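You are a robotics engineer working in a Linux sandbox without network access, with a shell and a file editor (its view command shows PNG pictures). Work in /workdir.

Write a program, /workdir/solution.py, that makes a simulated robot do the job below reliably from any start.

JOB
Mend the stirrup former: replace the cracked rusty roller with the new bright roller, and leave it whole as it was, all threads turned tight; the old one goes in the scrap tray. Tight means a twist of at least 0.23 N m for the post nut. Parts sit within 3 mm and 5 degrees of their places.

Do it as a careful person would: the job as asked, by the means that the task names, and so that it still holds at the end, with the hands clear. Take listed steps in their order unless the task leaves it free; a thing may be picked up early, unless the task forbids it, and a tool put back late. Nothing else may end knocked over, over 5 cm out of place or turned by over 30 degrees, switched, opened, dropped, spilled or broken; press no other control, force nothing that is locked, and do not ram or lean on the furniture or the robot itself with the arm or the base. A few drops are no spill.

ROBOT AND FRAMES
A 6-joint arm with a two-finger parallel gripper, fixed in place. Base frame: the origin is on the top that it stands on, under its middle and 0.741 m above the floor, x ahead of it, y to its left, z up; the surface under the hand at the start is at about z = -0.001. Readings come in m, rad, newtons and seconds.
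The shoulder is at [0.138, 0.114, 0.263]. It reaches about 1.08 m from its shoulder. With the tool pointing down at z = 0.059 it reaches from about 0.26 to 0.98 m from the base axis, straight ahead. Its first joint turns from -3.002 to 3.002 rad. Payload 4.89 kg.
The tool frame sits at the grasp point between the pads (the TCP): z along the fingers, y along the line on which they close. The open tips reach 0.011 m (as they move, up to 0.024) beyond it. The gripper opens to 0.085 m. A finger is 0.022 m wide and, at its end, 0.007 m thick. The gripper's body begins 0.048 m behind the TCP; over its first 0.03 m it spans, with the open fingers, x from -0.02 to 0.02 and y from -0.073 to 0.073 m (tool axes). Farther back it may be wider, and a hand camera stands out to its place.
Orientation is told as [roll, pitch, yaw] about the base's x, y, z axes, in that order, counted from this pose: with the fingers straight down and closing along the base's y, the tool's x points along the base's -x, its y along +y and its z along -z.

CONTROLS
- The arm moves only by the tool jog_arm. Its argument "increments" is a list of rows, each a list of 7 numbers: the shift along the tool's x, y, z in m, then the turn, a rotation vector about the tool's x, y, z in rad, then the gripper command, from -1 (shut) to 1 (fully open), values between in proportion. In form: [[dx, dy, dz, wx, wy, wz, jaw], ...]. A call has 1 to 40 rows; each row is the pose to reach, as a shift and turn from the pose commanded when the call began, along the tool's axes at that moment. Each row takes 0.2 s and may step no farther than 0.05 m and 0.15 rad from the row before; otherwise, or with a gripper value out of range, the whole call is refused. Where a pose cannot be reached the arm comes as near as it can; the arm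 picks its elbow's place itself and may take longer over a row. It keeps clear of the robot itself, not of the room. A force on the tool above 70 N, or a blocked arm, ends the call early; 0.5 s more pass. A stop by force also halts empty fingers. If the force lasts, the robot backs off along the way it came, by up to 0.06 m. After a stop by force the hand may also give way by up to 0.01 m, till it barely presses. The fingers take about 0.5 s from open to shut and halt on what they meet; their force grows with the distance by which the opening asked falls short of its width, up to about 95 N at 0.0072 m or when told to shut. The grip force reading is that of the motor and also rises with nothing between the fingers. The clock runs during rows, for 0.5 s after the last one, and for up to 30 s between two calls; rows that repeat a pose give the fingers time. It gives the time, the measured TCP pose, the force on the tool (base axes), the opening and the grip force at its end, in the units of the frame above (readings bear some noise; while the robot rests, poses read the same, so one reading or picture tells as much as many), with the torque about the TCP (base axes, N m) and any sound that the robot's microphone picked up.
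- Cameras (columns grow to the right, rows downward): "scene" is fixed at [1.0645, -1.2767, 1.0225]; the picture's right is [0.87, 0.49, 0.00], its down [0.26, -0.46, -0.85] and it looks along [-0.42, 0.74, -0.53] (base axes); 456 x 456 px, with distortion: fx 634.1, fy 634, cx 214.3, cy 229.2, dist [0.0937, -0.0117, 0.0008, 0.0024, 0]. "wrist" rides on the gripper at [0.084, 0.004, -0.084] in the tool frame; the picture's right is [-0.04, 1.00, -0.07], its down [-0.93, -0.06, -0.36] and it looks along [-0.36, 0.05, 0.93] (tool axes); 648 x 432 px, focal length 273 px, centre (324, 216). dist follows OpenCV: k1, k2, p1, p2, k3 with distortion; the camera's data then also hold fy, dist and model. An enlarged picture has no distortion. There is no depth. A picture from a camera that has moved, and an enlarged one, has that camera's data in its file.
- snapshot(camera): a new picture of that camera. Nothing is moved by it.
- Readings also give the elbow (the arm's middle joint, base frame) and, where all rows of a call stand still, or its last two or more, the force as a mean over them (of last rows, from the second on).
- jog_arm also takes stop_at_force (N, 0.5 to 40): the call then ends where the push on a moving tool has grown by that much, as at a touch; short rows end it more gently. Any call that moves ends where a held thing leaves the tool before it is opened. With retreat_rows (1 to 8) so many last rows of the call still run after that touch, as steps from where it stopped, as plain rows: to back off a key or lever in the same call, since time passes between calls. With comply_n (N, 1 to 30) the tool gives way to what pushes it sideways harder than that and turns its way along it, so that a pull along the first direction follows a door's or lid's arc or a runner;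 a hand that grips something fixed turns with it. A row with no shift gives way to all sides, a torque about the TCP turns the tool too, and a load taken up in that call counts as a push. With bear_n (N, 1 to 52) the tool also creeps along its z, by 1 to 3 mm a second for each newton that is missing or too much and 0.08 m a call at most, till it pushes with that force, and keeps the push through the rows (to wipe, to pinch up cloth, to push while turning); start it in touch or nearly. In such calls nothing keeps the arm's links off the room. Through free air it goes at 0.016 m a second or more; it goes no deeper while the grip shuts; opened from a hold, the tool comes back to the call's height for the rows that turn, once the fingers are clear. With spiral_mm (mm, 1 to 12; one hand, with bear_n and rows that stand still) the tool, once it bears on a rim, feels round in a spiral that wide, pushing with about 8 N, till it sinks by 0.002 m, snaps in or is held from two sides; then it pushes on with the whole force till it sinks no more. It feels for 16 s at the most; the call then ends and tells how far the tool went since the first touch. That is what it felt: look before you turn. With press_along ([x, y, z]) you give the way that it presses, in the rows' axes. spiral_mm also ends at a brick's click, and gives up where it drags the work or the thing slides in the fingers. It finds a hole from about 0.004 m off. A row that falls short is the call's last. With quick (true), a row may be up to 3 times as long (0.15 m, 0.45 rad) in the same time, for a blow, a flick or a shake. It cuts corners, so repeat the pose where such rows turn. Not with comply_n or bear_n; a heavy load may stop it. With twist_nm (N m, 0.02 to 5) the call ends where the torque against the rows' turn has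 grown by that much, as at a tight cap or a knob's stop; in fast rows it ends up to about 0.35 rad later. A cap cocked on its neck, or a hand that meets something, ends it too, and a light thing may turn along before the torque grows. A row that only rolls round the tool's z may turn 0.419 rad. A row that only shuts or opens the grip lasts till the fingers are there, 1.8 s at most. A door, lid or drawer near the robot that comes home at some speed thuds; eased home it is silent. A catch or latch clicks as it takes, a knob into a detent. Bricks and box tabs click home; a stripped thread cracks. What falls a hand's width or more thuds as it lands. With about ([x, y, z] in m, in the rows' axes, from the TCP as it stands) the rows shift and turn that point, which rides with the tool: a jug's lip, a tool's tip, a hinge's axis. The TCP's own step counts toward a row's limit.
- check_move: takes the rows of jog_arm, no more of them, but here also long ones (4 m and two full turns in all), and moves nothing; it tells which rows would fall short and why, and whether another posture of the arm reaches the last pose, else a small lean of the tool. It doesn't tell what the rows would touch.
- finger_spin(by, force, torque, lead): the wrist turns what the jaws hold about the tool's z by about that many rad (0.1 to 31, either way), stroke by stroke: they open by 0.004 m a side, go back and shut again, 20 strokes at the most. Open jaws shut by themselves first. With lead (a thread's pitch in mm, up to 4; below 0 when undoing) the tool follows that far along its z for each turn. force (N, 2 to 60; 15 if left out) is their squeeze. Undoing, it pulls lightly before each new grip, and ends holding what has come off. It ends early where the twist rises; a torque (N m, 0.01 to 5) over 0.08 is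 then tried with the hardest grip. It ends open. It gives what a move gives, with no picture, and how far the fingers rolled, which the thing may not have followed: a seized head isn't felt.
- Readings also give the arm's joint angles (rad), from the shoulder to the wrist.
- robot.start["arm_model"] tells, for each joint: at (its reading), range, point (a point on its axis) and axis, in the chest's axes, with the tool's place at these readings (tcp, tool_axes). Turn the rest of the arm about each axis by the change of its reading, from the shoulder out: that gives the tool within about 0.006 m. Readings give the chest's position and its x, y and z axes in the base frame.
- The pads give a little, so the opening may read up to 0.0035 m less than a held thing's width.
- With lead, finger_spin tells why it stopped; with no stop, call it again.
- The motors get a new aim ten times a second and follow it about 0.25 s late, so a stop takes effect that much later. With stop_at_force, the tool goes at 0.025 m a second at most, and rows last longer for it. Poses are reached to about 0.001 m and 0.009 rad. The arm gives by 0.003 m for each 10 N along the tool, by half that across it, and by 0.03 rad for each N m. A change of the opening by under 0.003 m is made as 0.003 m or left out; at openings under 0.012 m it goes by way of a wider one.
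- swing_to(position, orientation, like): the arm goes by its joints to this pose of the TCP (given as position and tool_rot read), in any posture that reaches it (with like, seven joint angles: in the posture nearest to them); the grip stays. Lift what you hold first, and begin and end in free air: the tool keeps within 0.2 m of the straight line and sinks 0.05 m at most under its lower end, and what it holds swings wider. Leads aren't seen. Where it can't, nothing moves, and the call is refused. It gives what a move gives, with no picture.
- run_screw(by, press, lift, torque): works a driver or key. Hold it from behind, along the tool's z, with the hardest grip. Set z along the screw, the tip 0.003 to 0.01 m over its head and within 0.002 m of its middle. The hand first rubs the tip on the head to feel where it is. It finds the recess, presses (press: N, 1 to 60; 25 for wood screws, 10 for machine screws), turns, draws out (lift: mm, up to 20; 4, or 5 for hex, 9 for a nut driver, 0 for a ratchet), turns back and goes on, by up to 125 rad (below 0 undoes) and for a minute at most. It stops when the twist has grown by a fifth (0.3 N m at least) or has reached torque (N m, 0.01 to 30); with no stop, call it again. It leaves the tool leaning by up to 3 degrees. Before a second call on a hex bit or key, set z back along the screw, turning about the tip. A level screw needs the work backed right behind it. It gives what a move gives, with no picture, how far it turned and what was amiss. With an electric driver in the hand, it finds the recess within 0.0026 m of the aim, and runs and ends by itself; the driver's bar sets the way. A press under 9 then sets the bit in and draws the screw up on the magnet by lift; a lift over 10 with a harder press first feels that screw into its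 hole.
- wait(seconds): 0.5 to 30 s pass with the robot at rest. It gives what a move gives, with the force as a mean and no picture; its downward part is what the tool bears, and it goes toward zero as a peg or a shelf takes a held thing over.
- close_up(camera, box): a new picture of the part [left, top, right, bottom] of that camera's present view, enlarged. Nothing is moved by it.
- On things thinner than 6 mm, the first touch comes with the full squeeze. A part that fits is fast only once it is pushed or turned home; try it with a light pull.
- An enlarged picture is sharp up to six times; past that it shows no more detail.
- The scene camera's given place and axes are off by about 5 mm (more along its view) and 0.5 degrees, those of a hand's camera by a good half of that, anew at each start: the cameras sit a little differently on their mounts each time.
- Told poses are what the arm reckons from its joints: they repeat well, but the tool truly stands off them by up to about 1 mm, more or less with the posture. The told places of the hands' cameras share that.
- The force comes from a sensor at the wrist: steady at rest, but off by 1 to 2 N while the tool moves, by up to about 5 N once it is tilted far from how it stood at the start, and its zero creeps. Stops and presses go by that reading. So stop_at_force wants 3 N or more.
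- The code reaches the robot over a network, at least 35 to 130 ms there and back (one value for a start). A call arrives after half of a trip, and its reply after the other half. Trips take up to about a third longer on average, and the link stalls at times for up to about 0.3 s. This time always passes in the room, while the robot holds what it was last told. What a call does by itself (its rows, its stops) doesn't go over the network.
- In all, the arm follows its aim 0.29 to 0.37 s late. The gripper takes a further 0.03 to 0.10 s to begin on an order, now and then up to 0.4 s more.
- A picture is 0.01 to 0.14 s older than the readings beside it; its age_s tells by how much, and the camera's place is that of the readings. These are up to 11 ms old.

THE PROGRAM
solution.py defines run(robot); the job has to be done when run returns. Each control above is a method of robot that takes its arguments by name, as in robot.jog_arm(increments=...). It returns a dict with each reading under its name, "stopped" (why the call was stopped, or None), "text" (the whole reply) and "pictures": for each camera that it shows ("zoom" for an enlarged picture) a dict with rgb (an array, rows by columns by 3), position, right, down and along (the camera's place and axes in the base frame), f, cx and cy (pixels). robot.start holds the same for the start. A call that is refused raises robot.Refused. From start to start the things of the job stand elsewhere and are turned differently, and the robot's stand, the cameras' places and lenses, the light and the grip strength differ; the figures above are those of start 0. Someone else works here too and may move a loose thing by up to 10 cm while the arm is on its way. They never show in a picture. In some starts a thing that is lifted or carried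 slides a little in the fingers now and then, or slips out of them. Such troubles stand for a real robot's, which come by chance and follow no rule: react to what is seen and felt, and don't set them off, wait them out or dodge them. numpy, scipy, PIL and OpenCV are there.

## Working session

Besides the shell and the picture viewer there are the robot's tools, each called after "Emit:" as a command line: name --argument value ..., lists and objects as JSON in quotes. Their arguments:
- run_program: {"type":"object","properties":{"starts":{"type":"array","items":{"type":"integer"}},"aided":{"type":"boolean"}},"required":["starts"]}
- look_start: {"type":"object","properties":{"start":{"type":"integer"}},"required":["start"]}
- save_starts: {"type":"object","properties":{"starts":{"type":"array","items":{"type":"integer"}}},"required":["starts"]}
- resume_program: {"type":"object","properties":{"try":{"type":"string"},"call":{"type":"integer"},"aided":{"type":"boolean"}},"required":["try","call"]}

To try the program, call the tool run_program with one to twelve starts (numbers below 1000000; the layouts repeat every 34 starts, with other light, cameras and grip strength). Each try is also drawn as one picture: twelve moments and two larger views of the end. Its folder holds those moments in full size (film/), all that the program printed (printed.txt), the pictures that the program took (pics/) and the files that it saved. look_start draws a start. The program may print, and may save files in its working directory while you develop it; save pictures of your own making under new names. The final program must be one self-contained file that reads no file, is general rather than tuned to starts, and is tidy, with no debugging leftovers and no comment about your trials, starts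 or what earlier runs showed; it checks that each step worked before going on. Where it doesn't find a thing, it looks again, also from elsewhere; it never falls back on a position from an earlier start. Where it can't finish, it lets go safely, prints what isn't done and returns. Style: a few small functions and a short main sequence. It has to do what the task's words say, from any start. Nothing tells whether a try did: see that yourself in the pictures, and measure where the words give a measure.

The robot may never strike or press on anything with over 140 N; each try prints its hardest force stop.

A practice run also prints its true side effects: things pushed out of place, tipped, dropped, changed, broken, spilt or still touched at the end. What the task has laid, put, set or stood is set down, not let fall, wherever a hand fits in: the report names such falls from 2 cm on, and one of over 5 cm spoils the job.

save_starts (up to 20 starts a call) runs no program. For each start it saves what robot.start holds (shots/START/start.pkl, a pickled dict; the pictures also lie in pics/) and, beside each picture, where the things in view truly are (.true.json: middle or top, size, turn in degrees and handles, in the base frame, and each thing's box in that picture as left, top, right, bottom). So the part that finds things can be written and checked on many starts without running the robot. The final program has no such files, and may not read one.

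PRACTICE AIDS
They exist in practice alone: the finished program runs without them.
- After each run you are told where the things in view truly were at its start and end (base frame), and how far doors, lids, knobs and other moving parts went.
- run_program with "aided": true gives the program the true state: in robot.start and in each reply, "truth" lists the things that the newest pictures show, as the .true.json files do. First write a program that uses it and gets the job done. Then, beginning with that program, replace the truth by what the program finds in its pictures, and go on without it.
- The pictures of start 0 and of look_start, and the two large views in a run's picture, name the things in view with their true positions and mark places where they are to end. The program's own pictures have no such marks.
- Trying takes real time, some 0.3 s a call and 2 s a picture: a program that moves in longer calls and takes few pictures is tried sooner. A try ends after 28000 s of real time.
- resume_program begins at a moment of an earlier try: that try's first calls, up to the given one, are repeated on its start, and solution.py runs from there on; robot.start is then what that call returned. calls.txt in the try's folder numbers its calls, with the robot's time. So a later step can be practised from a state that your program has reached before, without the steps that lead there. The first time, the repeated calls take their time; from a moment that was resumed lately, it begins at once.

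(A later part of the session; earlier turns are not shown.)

View /workdir/dev/t.png

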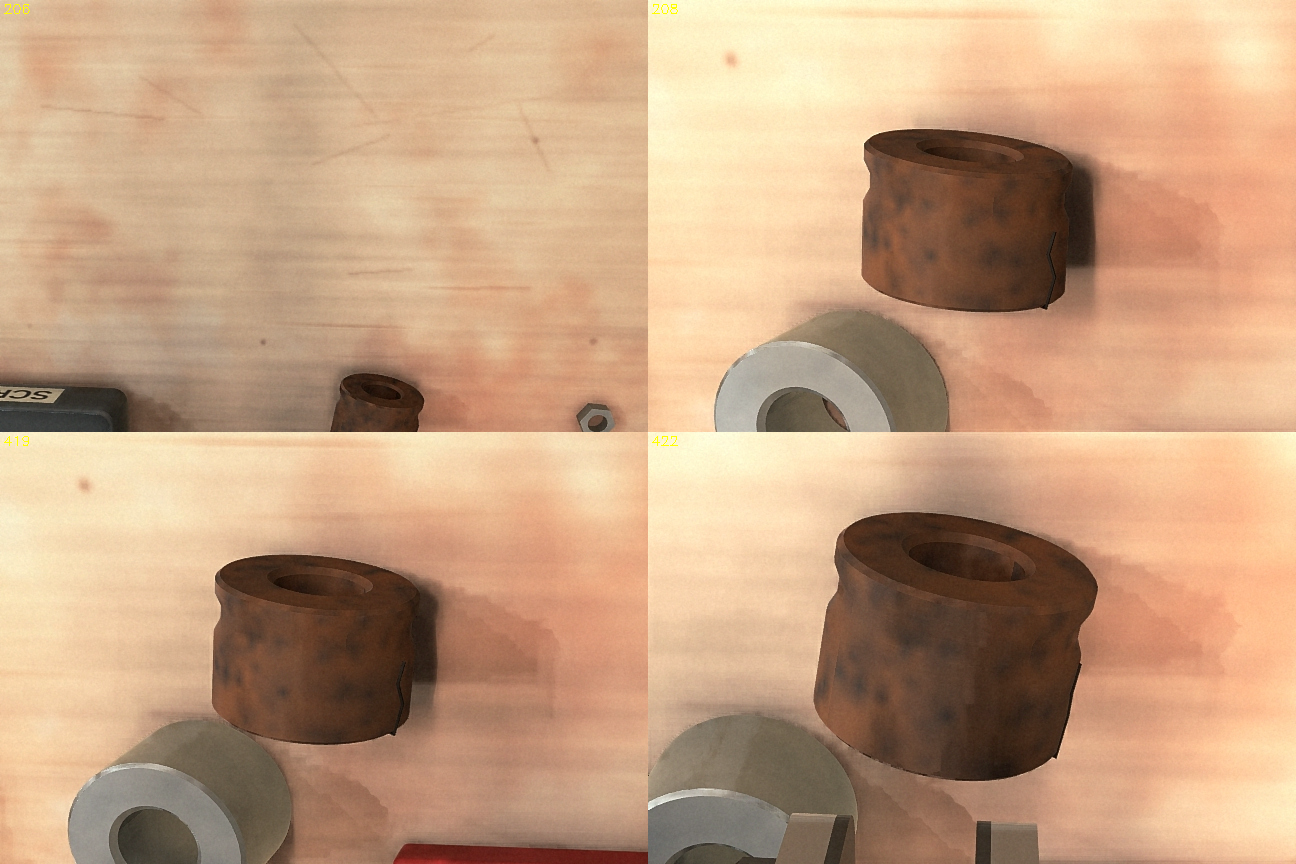

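```bash
cd /workdir && wc -l dev/main.py && sed -n 1,440p dev/main.py
```

```text
869 dev/main.py
"""Mend the stirrup former: nut and collar off, old roller into the tray, new roller on, collar on, nut tight."""
from contextlib import suppress
from itertools import product

import cv2
import numpy as np
from scipy.optimize import least_squares
from scipy.spatial.transform import Rotation

X, Y, Z = np.eye(3)
DOWN = np.diag([-1.0, 1.0, -1.0])
SHOULDER = np.array([0.06, 0, 0])        # the arm's first axis
NEAR = 0.29                              # nearer to that axis the hand has to lean to get down to the bench
WRIST_RANGE = 2.93
LOW, HIGH = 0.122, 0.33                  # heights of the TCP over the bench: to carry, and to pass over everything
ROLLER_SEAT, COLLAR_SEAT, NUT_SEAT = 0.037, 0.060, 0.070    # heights of the parts' middles on the post
NUT_START = 0.0785                       # height of the nut's middle where its thread begins
TIGHT = 0.4                              # N m, well over the twist asked for
SEEN, SEEN_ASKEW = 0.26, 0.35            # least edge scores of a thing that is really there: level, or not
ASKEW = 0.12                             # rad; a smaller tilt is taken for an error of sight


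class Setback(Exception):
    """A step did not work out."""


# ---------------------------------------------------------------- shapes

def turn(angle, axis=Z):
    """Rotation matrix (or a stack of them) about an axis."""
    return Rotation.from_rotvec(np.multiply.outer(angle, axis)).as_matrix()


def wrap(angle, period=2 * np.pi):
    return (angle + period / 2) % period - period / 2


def heading(vector):
    return np.arctan2(vector[1], vector[0])


def flat_size(vectors):
    return np.hypot(vectors[..., 0], vectors[..., 1])


def tilt(axes):
    return np.arccos(min(1.0, abs(axes[2, 2])))


def levelled(axes):
    """The same turn about the upright without the tilt; what is upside down stays so."""
    return turn(heading(axes[:, 0])) @ turn(np.pi * (axes[2, 2] < 0), X)


def circle(radius, sides=36, at=(0, 0), phase=0.0):
    angle = phase + np.arange(sides) * 2 * np.pi / sides
    return np.c_[np.cos(angle), np.sin(angle)] * radius + at


def box(x0, x1, y0, y1):
    return np.array([[x0, y0], [x1, y0], [x1, y1], [x0, y1]])


def mirrored(half):
    return np.vstack([half, half[::-1] * [1, -1]])


def rim(outline, z, gap=1.0, facing=1, walled=False):
    """Edge samples along a closed outline: rows of point, tangent, two face normals and a smooth flag."""
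    rows = []
    for a, b in zip(outline, np.roll(outline, -1, 0)):
        length = np.linalg.norm(b - a)
        along = np.r_[(b - a) / length, 0]
        wall = np.cross(along, Z) if walled else facing * Z
        count = max(1, round(length / gap))
        rows += [np.r_[a + (b - a) * (k + 0.5) / count, z, along, facing * Z, wall, 0] for k in range(count)]
    return np.array(rows)


def rims(outline, z, gap=1.0, walled=False):
    """The same outline on the upper and the lower face."""
    return np.vstack([rim(outline, side * z, gap, side, walled) for side in (1, -1)])


def prism(outline, half, gap):
    """Edge samples of an upright prism; of a many-sided one's wall only the outline shows."""
    sides = np.roll(outline, -1, 0) - outline
    normals = np.c_[sides[:, 1], -sides[:, 0], np.zeros(len(sides))] / flat_size(sides)[:, None]
    count = round(2 * half / gap)
    upright = [np.r_[corner, half * ((2 * k + 1) / count - 1), Z, one, other, len(outline) > 8]
               for corner, one, other in zip(outline, np.roll(normals, 1, 0), normals) for k in range(count)]
    return np.vstack([rims(outline, half, gap, True), upright])


def sleeve(radius, half, bore, bevel):
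    """Edge samples of a chamfered round part with a bevelled bore."""
    return np.vstack([prism(circle(radius), half - 0.001, 0.004), rims(circle(radius - 0.001), half),
                      rims(circle(bore + bevel, 18), half), rims(circle(bore, 18), half - bevel)])


FORMER = np.vstack([rim(box(-0.0844, 0.1246, -0.0746, 0.0746), 0.012, 0.008),       # plate, about the post's foot
                    rim(box(0.0685, 0.1148, -0.0476, -0.0176), 0.012, 0.008),       # label
                    rim(box(0.0746, 0.115, 0.0315, 0.056), 0.044, 0.008),           # stop block
                    rim(box(-0.186, -0.058, -0.0135, 0.0135) @ turn(0.206)[:2, :2], 0.023, 0.008),   # lever
                    rim(circle(0.062), 0.0205),                                     # disc
                    rim(circle(0.013, 12, (-0.008, 0.045)), 0.046),                 # pin
                    rim(circle(0.018, 18), 0.065)])                                 # top of the stack
TRAY = np.vstack([prism(box(-0.069, 0.069, -0.054, 0.054), 0.017, 0.008),
                  rim(box(-0.066, 0.066, -0.051, 0.051), -0.013, 0.016)])
ROLLER = sleeve(0.023, 0.016, 0.0103, 0.0015)
COLLAR = sleeve(0.018, 0.006, 0.0053, 0.001)
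NUT = np.vstack([prism(circle(0.0098, 6, phase=np.pi / 6), 0.004, 0.0015), rims(circle(0.005, 18), 0.004)])
JAW_SEAT, JAW_AXES = np.array([0.0713, 0, 0]), turn(np.pi / 12)     # the open jaw, from where the spanner is held
PRONG = np.vstack([[[-0.0097, 0.0008], [-0.0055, 0.0086], [0.0126, 0.0087], [0.0118, 0.012]],
                   circle(0.0188, 20, (-0.0025, 0))[3:10]])
SHANK = np.array([[-0.1, 0.008], [-0.02, 0.0086], [0.03, 0.0096], [0.05, 0.012]])
JAW = rims(mirrored(PRONG) @ JAW_AXES[:2, :2].T + JAW_SEAT[:2], 0.0032, 0.003)
SPANNER = np.vstack([JAW, rims(mirrored(SHANK), 0, 0.012),
                     *[rims(circle(radius, 20, (-0.1131, 0)), 0.005) for radius in (0.0133, 0.0097)]])


def swivels(count, period=2 * np.pi, axes=np.eye(3)):
    return list(turn(np.arange(count) * period / count) @ axes)


LEANING = [axes for lean in (0.5, 1.0, np.pi / 2) for axes in swivels(16, axes=turn(lean, Y))]


# ---------------------------------------------------------------- seeing

def edge_field(rgb, sigma):
    """Edges as a two-channel field: the doubled gradient angle, scaled by the local contrast."""
    image = cv2.GaussianBlur(np.sqrt(rgb.astype(np.float32) + 4), (0, 0), sigma)
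    gx, gy = cv2.Sobel(image, -1, 1, 0), cv2.Sobel(image, -1, 0, 1)
    field = np.dstack([(gx * gx - gy * gy).sum(2), 2 * (gx * gy).sum(2)])
    size = np.sqrt(np.linalg.norm(field, axis=2)) + 1e-6
    peak = cv2.dilate(size, np.ones((5, 5), np.uint8))
    return field / (size * (peak + 2 * np.median(size) + 0.3))[..., None]


def edge_code(step):
    """What the edge field holds on an edge that runs along this step in the picture."""
    du, dv = np.moveaxis(step, -1, 0)
    return np.stack([dv * dv - du * du, -2 * du * dv], -1) / (du * du + dv * dv + 1e-12)[..., None]


def sample(image, uv):
    return cv2.remap(image, uv.astype(np.float32), None, cv2.INTER_LINEAR)


def exposure(edges, eye):
    """How squarely each edge sample faces the eye (given in the shape's own frame), from 0 to 1."""
    sight = eye / np.linalg.norm(eye, axis=-1, keepdims=True)
    one, other = sight @ edges[:, 6:9].T, sight @ edges[:, 9:12].T
    return np.where(edges[:, 12] > 0, one * other < 0, np.clip(1.5 * np.maximum(one, other), 0, 1))


class View:
    """A picture with its colour cast and its camera, corrected by a shift and a turn in the camera's own axes."""

    def __init__(self, picture, mount=np.zeros(6), cast=0.0):
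        self.picture, self.rgb, self.cast, self.fields = picture, picture["rgb"], cast, {}
        axes = np.array([picture[key] for key in ("right", "down", "along")])
        self.eye = picture["position"] + mount[:3] @ axes
        self.axes = Rotation.from_rotvec(mount[3:]).as_matrix() @ axes

    def local(self, points):
        return (points - self.eye) @ self.axes.T

    def project(self, points):
        pic, local = self.picture, self.local(points)
        xy = np.clip(local[..., :2] / np.maximum(local[..., 2:], 1e-3), -2, 2)
        if "dist" in pic:
            r2 = np.minimum((xy * xy).sum(-1, keepdims=True), 1.0)
            xy = xy * (1 + r2 * (pic["dist"][0] + r2 * pic["dist"][1]))
        return xy * [pic["f"], pic.get("fy", pic["f"])] + [pic["cx"] - 0.5, pic["cy"] - 0.5]

    def pixel_size(self, point):
        return max(self.local(point)[2], 0.02) / self.picture["f"]

    def from_above(self, middle, half, cell):
        """The level plane through middle as a map: its image, where it is in view, and its points."""
        steps = np.arange(-round(half / cell), round(half / cell) + 1) * cell
        points = middle + steps[None, :, None] * X + steps[:, None, None] * Y
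        uv, last = self.project(points), np.array(self.rgb.shape[1::-1]) - 1
        smooth = cv2.GaussianBlur(self.rgb, (0, 0), max(0.3, 0.4 * cell / self.pixel_size(middle)))
        return sample(smooth, np.clip(uv, 0, last)), ((uv > 0) & (uv < last)).all(-1), points

    def field(self, blur):
        if blur not in self.fields:
            self.fields[blur] = cv2.GaussianBlur(self.field(0), (0, 0), blur) if blur else edge_field(self.rgb, 1.2)
        return self.fields[blur]

    def match(self, edges, places, axes, blur=0):
        """How well a shape's edges lie on the picture's, for each of many poses."""
        shown = exposure(edges, np.einsum("nji,nj->ni", axes, self.eye - places))
        edges, shown = edges[shown.any(0)], shown[:, shown.any(0)]
        points = places[:, None] + edges[:, :3] @ axes.transpose(0, 2, 1)
        uv = self.project(points)
        code = edge_code(self.project(points + 1e-4 * edges[:, 3:6] @ axes.transpose(0, 2, 1)) - uv)
        return ((sample(self.field(blur), uv) * code).sum(-1) * shown).sum(1) / np.maximum(shown.sum(1), 1)

    def warmth(self, points):
        """How much redder than blue the picture is at these points."""
        red, _, blue = np.median(sample(self.rgb, self.project(points)[None])[0], 0) + 1
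        return (red - blue) / (red + blue) - self.cast


def propose(view, edges, stances, middle, half, cell):
    """Slide a shape, in each of its stances, over a level square about middle: the three likeliest poses."""
    rise = np.median(edges[exposure(edges, view.eye - middle) > 0, 2]) * Z
    plane = middle + rise
    image, inside, points = view.from_above(plane, half + np.abs(edges[:, :3]).max(), cell)
    field = cv2.GaussianBlur(edge_field(image, 0.7), (0, 0), 0.7) * inside[..., None]

    def cast(spots):
        sight = spots - view.eye
        return (view.eye + sight * (plane[2] - view.eye[2]) / sight[:, 2:] - plane)[:, :2] / cell

    maps = []
    for axes in stances:
        weights = exposure(edges, (view.eye - middle) @ axes)
        shown, weights = edges[weights > 0], weights[weights > 0, None] / weights.sum()
        spots = middle + shown[:, :3] @ axes.T
        cells = np.round(cast(spots)).astype(int)
        reach = np.abs(cells).max()
        kernel = np.zeros((2 * reach + 1, 2 * reach + 1, 2), np.float32)
        code = edge_code(cast(spots + 1e-4 * shown[:, 3:6] @ axes.T) - cast(spots))
        np.add.at(kernel, (cells[:, 1] + reach, cells[:, 0] + reach), code * weights)
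        maps.append(sum(cv2.filter2D(field[..., k], -1, kernel[..., k], borderType=cv2.BORDER_CONSTANT) for k in (0, 1)))
    scores, stance = np.max(maps, 0), np.argmax(maps, 0)
    scores[np.abs(points - plane).max(-1) > half] = -1
    poses = []
    for _ in range(3):
        best = np.unravel_index(scores.argmax(), scores.shape)
        poses.append((points[best] - rise, stances[stance[best]]))
        scores[flat_size(points - points[best]) < 6 * cell] = -1
    return poses


def fit(views, edges, place, axes, slack, level=False):
    """Improve a pose that is about slack (m) off, from coarse to fine. Gives place, axes and score."""
    random = np.random.default_rng(0)
    sight = (place - views[0].eye) / np.linalg.norm(place - views[0].eye)
    scale = slack * np.diag([1, 1, 1, *np.array([not level, not level, 1]) * 1.5 / np.abs(edges[:, :3]).max()])
    scale[:3, :3] += 2 * slack * np.outer(sight, sight)
    mean, spread = np.zeros(6), np.eye(6)

    def poses(amounts):
        steps = amounts @ scale
        return place + steps[:, :3], Rotation.from_rotvec(steps[:, 3:]).as_matrix() @ axes

    for width in slack * np.array([0.6, 0.25, 0.1, 0]):
        blurs = [round(width / view.pixel_size(place), 1) for view in views]
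        for _ in range(4):
            amounts = mean + random.standard_normal((150, 6)) @ np.linalg.cholesky(spread).T
            scores = sum(view.match(edges, *poses(amounts), blur * (blur > 0.6)) for view, blur in zip(views, blurs))
            best = amounts[np.argsort(-scores)[:20]]
            spread = 0.35 * spread + 0.65 * (best - mean).T @ (best - mean) / len(best)
            mean = best.mean(0)
    places, turned = poses(mean[None])
    play = np.array(list(product(np.linspace(-0.001, 0.001, 15), repeat=2)))     # views disagree by about so much
    return places[0], turned[0], min(view.match(edges, places + play @ view.axes[:2], turned).max() for view in views)


def likeliest(fits):
    return max(fits, key=lambda found: found[2])


def convincing(axes, score):
    return score > (SEEN_ASKEW if tilt(axes) > ASKEW else SEEN)


class Thing:
    """Something on the bench: its shape, the ways it may lie, its colour and, once seen, its pose."""

    def __init__(self, name, edges, upright, upset=(), warmth=(-1, 1), width=0.0, bite=0.003):
        self.name, self.edges, self.warmth = name, edges, warmth
        self.width, self.bite = width, bite         # between the fingers; how far their tips reach below its middle
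        self.stances = [(stances, stances is upright) for stances in (upright, upset) if len(stances)]
        self.radius, self.half = flat_size(edges).max(), edges[:, 2].max()
        self.place, self.axes = None, np.eye(3)

    def points(self, place, axes):
        return place + self.edges[:, :3] @ axes.T

    def face(self, place, axes):
        """Points on the upper face of a round part."""
        return place + np.c_[circle(0.74 * self.radius), np.full(36, np.copysign(self.half, axes[2, 2]))] @ axes.T

    def glimpse(self, view, middles, half):
        """The poses about these middles in which a picture seems to show the thing, the likeliest first."""
        cell, found = np.clip(self.radius / 12, 0.0008, 0.003), []
        for (stances, level), middle in product(self.stances, middles):
            for guess in propose(view, self.edges, stances, middle, half, cell):
                place, axes, score = fit([view], self.edges, *guess, cell, level)
                if convincing(axes, score) and self.warmth[0] < view.warmth(self.face(place, axes)) < self.warmth[1]:
                    found.append((score + 0.06 * level, place, axes))
        poses = []
        for _, place, axes in sorted(found, key=lambda item: -item[0]):
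            if all(flat_size(place - other) > 0.03 for other, _ in poses):
                poses.append((place, axes))
        return poses


def redness(view):
    """A map of the reachable bench by how red it looks, and its points."""
    image, inside, points = view.from_above(np.zeros(3), 0.8, 0.005)
    red, green, blue = np.moveaxis(image + 8.0, -1, 0)
    scores = cv2.GaussianBlur(np.log(np.maximum(red / np.maximum(green, blue), 1)) ** 2 * inside, (0, 0), 14)
    return np.where((np.abs(flat_size(points) - 0.53) < 0.25) & (points[..., 0] > 0), scores, -1), points


def solve_mount(views, places):
    """The correction of the hand camera under which all views see one thing in the same place."""
    def errors(guess):
        rows = [guess[:3] / 0.003, guess[3:6] / 0.005]
        for view, place in zip(views, places):
            seen, meant = view.local(place), View(view.picture, guess[:6]).local(guess[6:])
            rows.append((seen - meant * [seen[2] / meant[2], seen[2] / meant[2], 1]) / [0.0001, 0.0001, 0.002])
        return np.concatenate(rows)

    solved = least_squares(errors, np.r_[np.zeros(6), places[-1]], x_scale=0.001).x
    return solved[:6], solved[6:]


# ---------------------------------------------------------------- moving

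def tool_axes(yaw, pitch):
    return turn(yaw) @ turn(pitch, Y) @ DOWN


def tip_reach(opening):
    """How far the fingertips stand beyond the TCP at this opening."""
    return np.sqrt(0.0575 ** 2 - (opening / 2 - 0.0055) ** 2) - 0.033


def easy_yaw(place):
    """The yaw at which the last joint is in the middle of its range."""
    return heading(place - SHOULDER) - np.arcsin(0.136 / max(flat_size(place - SHOULDER), 0.2))


def reachable_yaw(yaw, place):
    """The nearest yaw that the last joint's range allows at a place."""
    return easy_yaw(place) + np.clip(wrap(yaw - easy_yaw(place)), -WRIST_RANGE, WRIST_RANGE)


def clearance(points, tips, axes, opening):
    """The least gap between the points and a hand whose fingertips stand about tips."""
    x, y, back = ((tips - points) @ axes).T
    gaps = np.maximum(np.abs(x) - np.interp(back, [0.03, 0.055, 0.08, 0.085], [0.011, 0.02, 0.03, 0.11]),
                      np.abs(y) - opening / 2 - np.interp(back, [0, 0.02, 0.055], [0.007, 0.013, 0.045]))
    return gaps[back > 0].min(initial=1.0)


class Hand:
    """The gripper with its camera. A pose is a place, a yaw and a pitch in the base frame."""

    def __init__(self, robot):
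        self.robot, self.opening = robot, 0.085
        self.mount, self.cast = np.zeros(6), 0.0    # the camera's corrections
        self.load, self.hold = None, None           # the thing held, and its pose in the tool's frame
        self.note(robot.start)
        self.first = View(robot.start["pictures"]["wrist"]), self.at, self.axes

    def note(self, reply, aim=None):
        """Take in a reply, keeping to the pose aimed at if it was reached. Tells why the call stopped."""
        joints, angles, reason = reply["joint angles"], reply["tool_rot"], reply["stopped"] or ""
        self.at, self.width = np.array(reply["position"]), reply["width"]
        self.axes = Rotation.from_euler("xyz", angles).as_matrix() @ DOWN
        yaw = joints[0] - joints[-1]
        self.pose = np.r_[self.at, yaw + wrap(angles[2] - yaw), angles[1]]
        if aim is not None and not reason and np.linalg.norm(aim[:3] - self.at) < 0.002:
            self.pose = 0.8 * aim + 0.2 * self.pose
        if self.load and ("left the tool" in reason or self.width < self.load.width - 0.005):
            lost, self.load = self.load, None
            lost.place = np.r_[self.at[:2], lost.place[2]]
            raise Setback(f"the {lost.name} slipped out of the fingers")
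        return reason

    def follow(self, poses, **options):
        """Go through the poses, a row each. Tells why it stopped early, if it did."""
        jaw = float(np.clip(self.opening / 0.0425 - 1, -1, 1))
        for first in range(0, len(poses), 40):
            part, axes = poses[first:first + 40], tool_axes(*self.pose[3:])
            if np.linalg.norm(part[0][:3] - self.pose[:3]) > 0.049 or np.linalg.norm(part[0][3:] - self.pose[3:]) > 0.149:
                return "the way is out of reach"
            rows = [np.r_[(pose[:3] - self.pose[:3]) @ axes,
                          Rotation.from_matrix(axes.T @ tool_axes(*pose[3:])).as_rotvec(), jaw].tolist() for pose in part]
            reason = self.note(self.robot.jog_arm(increments=rows, **options), part[-1])
            if reason:
                return reason
        return ""

    def line(self, place, yaw, pitch, step):
        """Poses on the straight way to this one; a yaw or pitch of None is kept as it is."""
        yaw = self.pose[3] if yaw is None else reachable_yaw(yaw, place)
        way = np.r_[place, yaw, self.pose[4] if pitch is None else pitch] - self.pose
        count = int(max(np.linalg.norm(way[:3]) / step, np.linalg.norm(way[3:]) / 0.13)) + 1
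        return [self.pose + way * (k + 1) / count for k in range(count)]

    def move(self, place, yaw=None, pitch=None, step=0.04):
        reason = self.follow(self.line(place, yaw, pitch, step))
        if reason:
            raise Setback(f"the arm was stopped: {reason}")

    def feel(self, place, step=0.001, force=5):
        """Creep toward a place; true if something was touched on the way."""
        return bool(self.follow(self.line(place, None, None, step), stop_at_force=force))

    def orbit(self, middle, angle, **options):
        """Turn slowly about an upright axis through middle. Tells why it stopped early, if it did."""
        return self.follow([np.r_[middle + turn(part) @ (self.pose[:3] - middle), self.pose[3] + part, self.pose[4]]
                            for part in np.linspace(0, angle, 21)[1:]], **options)

    def grip(self, opening):
        self.opening = opening
        self.follow([self.pose])

    def held(self):
        """The place and axes of the thing in the hand."""
        return self.pose[:3] + self.axes @ self.hold[0], self.axes @ self.hold[1]

    def let_go(self):
        if self.load:
            self.load.place, self.load.axes = self.held()
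        self.load = None
        self.grip(self.width + 0.014)

    def look(self, points, margin):
        """A picture from the hand, enlarged to these points and a margin around them."""
        view, at, axes = self.first
        points = at + (np.atleast_2d(points) - self.at) @ self.axes @ axes.T
        uv, size = view.project(points), np.array(view.rgb.shape[1::-1])
        span = np.ptp(uv, axis=0) + 2 * margin / view.pixel_size(points[0])
        reach = size * np.clip((span / size).max() / 2, 1 / 12, 1 / 2)
        middle = np.clip((uv.min(0) + uv.max(0)) / 2, reach, size - reach)
        reply = self.robot.close_up(camera="wrist", box=np.r_[middle - reach, middle + reach].astype(int).tolist())
        return View(reply["pictures"]["zoom"], self.mount, self.cast)
```

```bash
cd /workdir && sed -n 441,900p dev/main.py
```

```text
# ---------------------------------------------------------------- the job

class Job:
    """The things on the bench and the steps that handle them."""

    def __init__(self, robot):
        self.robot, self.hand = robot, Hand(robot)
        upright = [np.eye(3)]
        self.former = Thing("former", FORMER, swivels(72))
        self.tray = Thing("scrap tray", TRAY, swivels(36, np.pi), (), (-1, 0.2))
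        self.spanner = Thing("spanner", SPANNER, swivels(72), swivels(72, axes=turn(np.pi, X)), (-1, 1), 0.019, 0.01)
        self.old = Thing("rusty roller", ROLLER, upright, LEANING, (0.13, 1), 0.046)
        self.new = Thing("bright roller", ROLLER, upright, LEANING, (-1, 0.16), 0.046)
        self.collar = Thing("collar", COLLAR, upright, LEANING, (0.25, 1), 0.036)
        self.nut = Thing("nut", NUT, swivels(6, np.pi / 3), LEANING, (-1, 0.3), 0.017, 0.002)
        self.post, self.front = np.zeros(3), 0.0    # the post's foot; the yaw that puts the camera at the front
        self.spots, self.spanner_rest = [], None    # places to put parts down; the pose the spanner was found in
        self.bumps = np.zeros((0, 3))               # where the hand met something that was not seen

    def bench(self, x, y):
        """A point on the bench, given along and across the former from the post's foot."""
        return self.post + turn(self.front - np.pi / 2) @ [x, y, 0]

    def behind(self, points):
        """How far points lie beyond the post, on the side where the leaflet stands."""
        return (points - self.post) @ turn(self.front)[:, 0]

    def over(self, place, height):
        return np.r_[place[:2], self.post[2] + height]

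    def travel(self, place, height=LOW, yaw=None, pitch=0.0):
        """Go straight up, across and straight down to a height over a place."""
        hand, goal = self.hand, self.over(place, height)
        level = max(hand.pose[2], goal[2], self.post[2] + LOW)
        if level > hand.pose[2] + 0.003:
            hand.move(np.r_[hand.pose[:2], level], step=0.012 if hand.load else 0.03)
        hand.move(np.r_[goal[:2], level], yaw, pitch, 0.03 if hand.load else 0.04)
        if level > goal[2] + 0.001:
            hand.move(goal)

    def hover(self, place, height):
        """Go to look at a place, from as nearly above it as the arm reaches."""
        out = place - SHOULDER
        self.travel(SHOULDER + out * np.clip(flat_size(out), 0.265, 0.84) / flat_size(out), height, self.front)

    def obstacles(self, but):
        things = self.former, self.tray, self.spanner, self.old, self.new, self.collar, self.nut
        return np.vstack([self.bumps, *[thing.points(thing.place, thing.axes) for thing in things
                                        if thing is not but and thing.place is not None]])

    def persist(self, step, tries=6):
        """Do a step, each time beginning with an empty hand, until it works out."""
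        for left in reversed(range(tries)):
            try:
                self.empty_hand()
                return step()
            except Setback as setback:
                print(f"Setback: {setback}.")
                if not left:
                    raise

    # ------------------------------------------------------------ finding

    def find_former(self):
        """Look down on the reddest places of the scene, one after another, until the former is among them."""
        self.travel(self.hand.pose, HIGH)
        scores, points = redness(View(self.robot.snapshot(camera="scene")["pictures"]["scene"]))
        while scores.max() >= 0:
            spot = points[np.unravel_index(scores.argmax(), scores.shape)]
            scores[flat_size(points - spot) < 0.2] = -1
            self.front = easy_yaw(spot)
            self.hover(spot, HIGH)
            view = self.hand.look(spot, 0.4)
            place, axes, score = likeliest(fit([view], FORMER, *guess, 0.004, True)
                                           for guess in propose(view, FORMER, swivels(72), spot, 0.2, 0.003))
            if score > 0.4:
                self.former.place, self.former.axes = place, axes
                self.post, self.front = place, heading(axes[:, 0]) + np.pi / 2
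                return
        raise Setback("the former was not found")

    def calibrate(self):
        """Correct the camera by views of the collar from all round; the nut gives plain grey and the post's axis."""
        hand, outside = self.hand, COLLAR[flat_size(COLLAR) > 0.01]
        views, places, place = [], [], self.over(self.post, COLLAR_SEAT)
        hand.mount = np.zeros(6)
        for height, swing in (0.22, 0), (0.135, -2), (0.135, 0), (0.135, 2):
            self.travel(self.post, height, easy_yaw(self.post) + swing)
            views.append(hand.look(place, 0.04))
            guess = propose(views[-1], outside, [np.eye(3)], place, 0.02, 0.001)[0]
            place, _, score = fit(views[-1:], outside, *guess, 0.0015, True)
            if score < SEEN:
                raise Setback("the collar was not seen on the post")
            places.append(place)
        hand.mount, self.collar.place = solve_mount(views, places)
        views = [View(view.picture, hand.mount) for view in views[1:]]
        guess = propose(views[0], NUT, swivels(6, np.pi / 3), self.collar.place + 0.01 * Z, 0.004, 0.0005)[0]
        self.nut.place, self.nut.axes, score = fit(views, NUT, *guess, 0.0006, True)
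        if score < SEEN:
            raise Setback("the nut was not seen on the post")
        hand.cast = np.median([view.warmth(self.nut.face(self.nut.place, self.nut.axes)) for view in views])
        self.post = np.r_[self.nut.place[:2], self.collar.place[2] - COLLAR_SEAT]
        self.gauge_height(views[0].axes @ Z)

    def gauge_height(self, camera_up):
        """Touch the collar on both sides of the nut, and shift all that was seen to the height felt."""
        hand = self.hand
        hand.opening = 0.026
        reach = COLLAR_SEAT + self.collar.half + tip_reach(hand.opening)
        self.travel(self.post, reach + 0.02, self.choose_grasp(self.nut, self.nut.place, self.nut.axes, 0)[0])
        if not hand.feel(self.over(self.post, reach - 0.018)):
            raise Setback("the collar was not felt")
        error = hand.at[2] + 0.0003 - reach - self.post[2]
        hand.mount[:3] += error * camera_up
        for place in self.post, self.nut.place, self.collar.place:
            place[2] += error
        self.former.place, self.old.place = self.post, self.over(self.post, ROLLER_SEAT)

    def examine(self, thing, place, axes, height=LOW):
        """Measure a thing from two sides, near where it is thought to be. Gives its pose, or None."""
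        aside = self.bench(0.05 + 0.35 * height, 0) - self.post
        self.hover(place + np.copysign(1, aside @ place) * aside, min(HIGH, height + 0.07))
        views = [self.hand.look(thing.points(place, axes), 0.03)]
        for place, axes in thing.glimpse(views[0], [place], 0.025)[:1]:
            self.hover(place, min(HIGH, height + 0.5 * thing.radius * (thing.radius > 0.05)))
            views.append(self.hand.look(thing.points(place, axes), 0.015))
            place, axes, score = likeliest(fit(views, thing.edges, place, axes, 0.0015, level) for level in (True, False))
            ceiling = 0.085 if flat_size(place - self.post) < 0.125 else 0.03
            if convincing(axes, score) and -0.008 < place[2] - thing.half - self.post[2] < ceiling:
                return place, axes if tilt(axes) > ASKEW else levelled(axes)
        return None

    def search(self, thing, expected):
        """Look over the bench piece by piece, outward from where the thing is expected. Gives its pose."""
        spots = [self.over(expected, 0) + 0.17 * np.array([x, y, 0]) for x in range(-2, 3) for y in range(-2, 3)]
        for spot in sorted(spots, key=lambda spot: flat_size(spot - expected)):
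            if spot[0] < 0.05 or flat_size(spot - SHOULDER) < 0.15 or flat_size(spot - self.bench(0.1, -0.05)) > 0.42:
                continue
            self.hover(spot, HIGH)
            view = self.hand.look(spot, 0.1 + 0.6 * thing.radius)
            levels = [0.007] if thing.radius > 0.05 else [0, 0.025, 0.055]
            for pose in thing.glimpse(view, [spot + (level + thing.half) * Z for level in levels], 0.1)[:2]:
                pose = self.examine(thing, *pose, HIGH - 0.02)
                pose = pose and self.examine(thing, *pose)
                if pose:
                    return pose
        raise Setback(f"the {thing.name} was not found")

    def locate(self, thing):
        """Measure a thing where it was last; search for it if it is not there or has not been seen yet."""
        if thing.place is None:
            pose = self.search(thing, self.bench(0.25, 0.06 if thing is self.spanner else -0.08))
        else:
            pose = self.examine(thing, thing.place, thing.axes) or self.search(thing, thing.place)
        thing.place, thing.axes = pose

    def survey(self):
        """Find the loose things, and rate the bench in front of the former as a place to put parts."""
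        self.locate(self.tray)
        self.locate(self.new)
        middle = self.bench(0.05, -0.15)
        self.hover(middle, HIGH)
        image, inside, points = self.hand.look(middle, 0.4).from_above(middle, 0.25, 0.004)
        grey = cv2.GaussianBlur(np.log(image + 20.0), (0, 0), 1)
        marks = np.hypot(cv2.Sobel(grey, -1, 1, 0), cv2.Sobel(grey, -1, 0, 1)).max(2) + ~inside
        clutter = cv2.dilate(marks, cv2.getStructuringElement(cv2.MORPH_ELLIPSE, (21, 21)))
        usable = (self.behind(points) < 0) & (np.abs(flat_size(points - SHOULDER) - 0.56) < 0.25)
        cost = flat_size(points - self.post) + 0.3 * np.maximum(clutter - 0.3, 0)
        self.spots = points[usable][np.argsort(cost[usable])]

    def free_spot(self, part):
        """Where the part's middle would be on the best empty piece of bench."""
        points = self.obstacles(part)
        for spot in self.spots:
            if flat_size(points - spot).min() > 0.05 and flat_size(spot - self.bench(0.02, 0)) > 0.1:
                return spot + part.half * Z
        raise Setback("there is no free place on the bench")

    # ------------------------------------------------------------ handling

    def choose_grasp(self, thing, place, axes, pitch):
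        """The yaw and the place of the TCP that suit a thing in this pose and keep the hand clear."""
        if thing is self.spanner:
            best, period = heading(-axes[:, 0]), 2 * np.pi
        elif tilt(axes) > ASKEW:
            best, period = heading(axes[:, 2]), np.pi
        elif thing is self.nut:
            best, period = heading(axes[:, 1]), np.pi / 3
        else:
            best, period = self.front, np.pi / 18
        points = self.obstacles(thing)
        points = points[flat_size(points - place) > thing.width / 2 + 0.001]

        def merit(yaw, tips):
            gap = clearance(points, tips, tool_axes(yaw, pitch), thing.width + 0.014)
            return (min(gap, 0.008) - 0.3 * flat_size(tips - place) - 0.1 * abs(wrap(yaw - best, period))
                    - 0.002 * abs(wrap(yaw - self.front)) + 0.04 * pitch * np.cos(yaw - heading(place - SHOULDER)))

        options = [(yaw, place - thing.bite * Z + turn(yaw) @ X * shift * thing.radius) for shift in (0, 0.25, -0.25)
                   for yaw in reachable_yaw(best + np.arange(36) * np.pi / 18, place)]
        yaw, tips = max(options, key=lambda option: merit(*option))
        return yaw, tips - tip_reach(thing.width) * tool_axes(yaw, pitch)[:, 2]

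    def straddle(self, thing, pitch=0.0):
        """Bring the open fingers down on both sides of a thing."""
        hand = self.hand
        yaw, place = self.choose_grasp(thing, thing.place, thing.axes, pitch)
        hand.opening = thing.width + 0.014
        self.travel(place, LOW, yaw, pitch)
        if not hand.feel(place + (thing.half + 0.012) * Z, 0.005):
            hand.feel(place, 0.002)
        if np.linalg.norm(hand.at - place) > max(0.0025, thing.bite - 0.004):
            sides = np.outer([-1, 1], hand.axes[:, 1]) * (hand.opening / 2 + 0.004)
            self.bumps = np.vstack([self.bumps, hand.at + sides - (tip_reach(hand.opening) - 0.002) * Z])
            raise Setback(f"the fingers did not get down beside the {thing.name}")

    def clasp(self, thing):
        self.hand.grip(0)
        if not -0.003 < self.hand.width - thing.width < 0.004:
            raise Setback(f"the {thing.name} was not gripped")

    def take(self, thing):
        """Grip a thing that has just been measured, leaning the hand where the arm needs that."""
        hand = self.hand
        if thing is self.nut and flat_size(thing.place - self.post) < 0.003:
            self.unscrew()
        else:
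            places = [thing.place] if thing in (self.nut, self.spanner) else [thing.place, self.post]
            lack = max(NEAR - flat_size(place - SHOULDER) for place in places)
            self.straddle(thing, 0.09 + 3 * lack if lack > 0 else 0)
        self.clasp(thing)
        if thing is self.spanner:                   # the fingers have swung it into line
            thing.axes = turn(hand.pose[3] - heading(-thing.axes[:, 0])) @ thing.axes
        hand.load, hand.hold = thing, ((thing.place - hand.at) @ hand.axes * [1, 0, 1], hand.axes.T @ thing.axes)

    def check_hold(self):
        """Look at the part in the hand: it has to be square, and may have slid a little along the fingers."""
        hand, part = self.hand, self.hand.load
        meant, axes = hand.held()
        view = hand.look(part.points(meant, axes), 0.012)
        place, axes, score = fit([view], part.edges, meant, axes, 0.001)
        sight = place - view.eye
        slide = (view.eye + sight * ((meant - view.eye) @ hand.axes[:, 0]) / (sight @ hand.axes[:, 0]) - meant) @ hand.axes
        hand.hold = hand.hold[0] + slide * Z, hand.hold[1]
        if score < SEEN or abs(slide[2]) > 0.004 or tilt(axes) > 0.04 + 0.001 / part.radius:
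            raise Setback(f"the {part.name} is not square in the fingers")

    def put(self, place, axes=np.eye(3)):
        """Carry the thing in the hand to a place, as upright as it gets, and lower it until it rests there."""
        hand, thing, threading = self.hand, self.hand.load, flat_size(place - self.post) < 0.001
        x, _, z = hand.hold[1][:, 2]
        pitch = np.clip(wrap(np.arctan2(x, -z) - 0.45, np.pi) + 0.45, -0.45, 0.85)
        if threading and abs(pitch) > (0.03 if thing is self.nut else 0.4):
            raise Setback(f"the {thing.name} has to be gripped anew")
        self.travel(place, LOW, self.choose_grasp(thing, place, axes, pitch)[0], pitch)
        if threading:
            self.check_hold()
        middle, axes = hand.held()
        goal = hand.pose[:3] + place - middle + (np.abs(thing.points(0, axes)[:, 2]).max() - thing.half) * Z
        hand.move(self.over(goal, LOW))
        if not hand.feel(goal + 0.006 * Z, 0.002 if threading else 0.004):
            hand.feel(goal - 0.006 * Z)
        if threading and (thing is self.nut or hand.at[2] > goal[2] + 0.002):
            hand.follow([hand.pose] * 3, bear_n=10, spiral_mm=4)
        if hand.at[2] > goal[2] + (0.003 if threading else 0.008):
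            self.bumps = self.bumps if threading else np.vstack([self.bumps, hand.held()[0]])
            raise Setback(f"the {thing.name} did not get down to its place")

    def empty_hand(self):
        """Put down what is still held, the spanner on its rest, and open the fingers."""
        hand = self.hand
        if hand.load:
            self.put(*(self.spanner_rest if hand.load is self.spanner else [self.free_spot(hand.load)]))
        if hand.opening == 0:
            hand.let_go()

    def bring(self, thing, place, within, axes=np.eye(3)):
        """Move a thing to a place, unless it is there already, and see that it is."""
        def in_place():
            self.locate(thing)
            return (flat_size(thing.place - place) < within and abs(thing.place[2] - place[2]) < 0.002 + within / 4
                    and (thing is not self.spanner or thing.axes[:, 0] @ axes[:, 0] > 0.97))

        if not in_place():
            self.take(thing)
            self.put(place, axes)
            self.hand.let_go()
            if not in_place():
                raise Setback(f"the {thing.name} is not in its place")

    # ------------------------------------------------------------ the nut

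    def twist_nut(self, angle, limit):
        """Turn the nut a little with the hardest grip; true if it followed all the way."""
        hand = self.hand
        self.straddle(self.nut)
        self.clasp(self.nut)
        across_flats = hand.width
        return not hand.orbit(hand.pose[:3], angle, twist_nm=limit) and hand.width < across_flats + 0.001

    def spin(self, by, lead):
        """Run the nut along its thread between the fingers. Tells why that stopped, if it did."""
        reply = self.robot.finger_spin(by=by, force=25, torque=TIGHT, lead=lead)
        self.hand.opening = 0
        return self.hand.note(reply)

    def unscrew(self):
        """Spin the nut off its thread; it is then still between the fingers."""
        hand = self.hand
        if not self.twist_nut(0.5, 2.0):
            raise Setback("the nut is too tight for the fingers")
        while "come off" not in (reason := self.spin(-31, -1.5)):
            if reason or hand.at[2] - tip_reach(self.nut.width) > self.post[2] + NUT_START + 0.003:
                raise Setback("the nut did not come off")
        self.nut.place = hand.at - (tip_reach(self.nut.width) - self.nut.bite) * Z
        self.nut.axes = turn(hand.pose[3] + np.pi / 2)

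    def use_spanner(self):
        """Slide the open jaw onto the nut, turn it by a twelfth of a turn and draw it off again."""
        hand, swing, back = self.hand, 0.55, 0.036
        self.locate(self.spanner)
        self.spanner_rest = self.spanner_rest or (self.spanner.place, self.spanner.axes)
        self.take(self.spanner)
        crank = wrap(heading(hand.held()[1] @ JAW_AXES[:, 0]) - hand.pose[3])

        def awkwardness(way):
            grips = [self.post + turn(way - crank + angle) @ X * 0.09 for angle in (0, swing)]
            return max(max(self.behind(grip), NEAR - flat_size(grip - SHOULDER),
                           abs(wrap(heading(grip - self.post) - easy_yaw(grip))) - 2.6) for grip in grips)

        way = min(heading(self.nut.axes[:, 1]) + np.arange(6) * np.pi / 3, key=awkwardness)
        forward = turn(way) @ X
        self.travel(self.post - back * forward + turn(way - crank) @ JAW_SEAT, LOW, way - crank)
        for rise in 0.012, 0:
            place, axes = hand.held()
            place, axes, score = fit([hand.look(place + axes @ JAW_SEAT, 0.03)], JAW, place, axes, 0.002)
            if score < SEEN or tilt(axes) > 0.15:
                raise Setback("the spanner is not square in the fingers")
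            twist = wrap(way - heading(axes @ JAW_AXES[:, 0]))
            seated = self.over(self.post, NUT_SEAT + 0.0057) - turn(twist) @ (place + axes @ JAW_SEAT - hand.at)
            hand.move(seated - back * forward + rise * Z, hand.pose[3] + twist, step=0.01)
        hand.feel(seated, force=15)
        engaged, yaw = (seated - hand.at) @ forward < 0.004, hand.pose[3]
        if engaged:
            hand.orbit(self.post, swing, stop_at_force=35)
        hand.move(hand.pose[:3] - back * turn(hand.pose[3] - yaw) @ forward, step=0.005)
        if not engaged:
            raise Setback("the spanner did not go onto the nut")

    # ------------------------------------------------------------ the steps

    def loosen_nut(self):
        """Start the nut with the fingers or, if it is too tight for them, with the spanner."""
        for _ in range(2):
            self.locate(self.nut)
            loose = self.twist_nut(0.5, 2.0)
            self.hand.let_go()
            if loose:
                return
            self.locate(self.nut)
            try:
                self.use_spanner()
            finally:
                with suppress(Setback):
                    self.persist(self.stow_spanner, 3)
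        raise Setback("the nut is still tight")

    def stow_spanner(self):
        if self.spanner_rest:
            self.bring(self.spanner, self.spanner_rest[0], 0.015, self.spanner_rest[1])

    def park(self, part):
        self.bring(part, self.free_spot(part), 0.02)

    def scrap(self):
        self.locate(self.tray)
        self.bring(self.old, self.over(self.tray.place, 0.004 + self.old.half), 0.03)
        self.locate(self.tray)
        if flat_size(self.old.place - self.tray.place) > 0.04:
            raise Setback("the tray has been moved")

    def fit_on(self, part, seat):
        self.bring(part, self.over(self.post, seat), 0.002)

    def screw_on(self):
        """Start the nut on its thread, run it down, and see that it is home and holds the twist."""
        nut, home = self.nut, self.over(self.post, NUT_SEAT)
        self.locate(nut)
        self.take(nut)
        self.put(self.over(self.post, NUT_START))
        self.hand.load, nut.place = None, self.over(self.post, NUT_START)
        self.spin(4 * np.pi, 1.5)
        for _ in range(4):
            self.hand.let_go()
            self.locate(nut)
            if flat_size(nut.place - home) > 0.002 or tilt(nut.axes) > ASKEW:
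                break
            seated, nut.place = nut.place[2] < home[2] + 0.002, home
            if not self.twist_nut(-0.5, TIGHT):
                if seated:
                    return
                break
            any(self.spin(31, 0.05) for _ in range(4))
        raise Setback("the nut did not go home")


def run(robot):
    job = Job(robot)
    steps = [("find the former", job.find_former),
             ("measure the post", job.calibrate),
             ("find the tray and the new roller", job.survey),
             ("loosen the nut", job.loosen_nut),
             ("take off the nut", lambda: job.park(job.nut)),
             ("take off the collar", lambda: job.park(job.collar)),
             ("put the old roller in the tray", job.scrap),
             ("fit the new roller", lambda: job.fit_on(job.new, ROLLER_SEAT)),
             ("fit the collar", lambda: job.fit_on(job.collar, COLLAR_SEAT)),
             ("screw the nut on tight", job.screw_on),
             ("see the spanner back on its rest", job.stow_spanner)]
    try:
        while steps:
            job.persist(steps[0][1])
            steps.pop(0)
        print("The former is mended.")
    except (Setback, robot.Refused) as reason:
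        print(f"Gave up ({reason}). Not done: {'; '.join(name for name, _ in steps)}.")
    with suppress(Setback, robot.Refused):
        job.persist(lambda: job.travel(job.hand.pose, HIGH))
```

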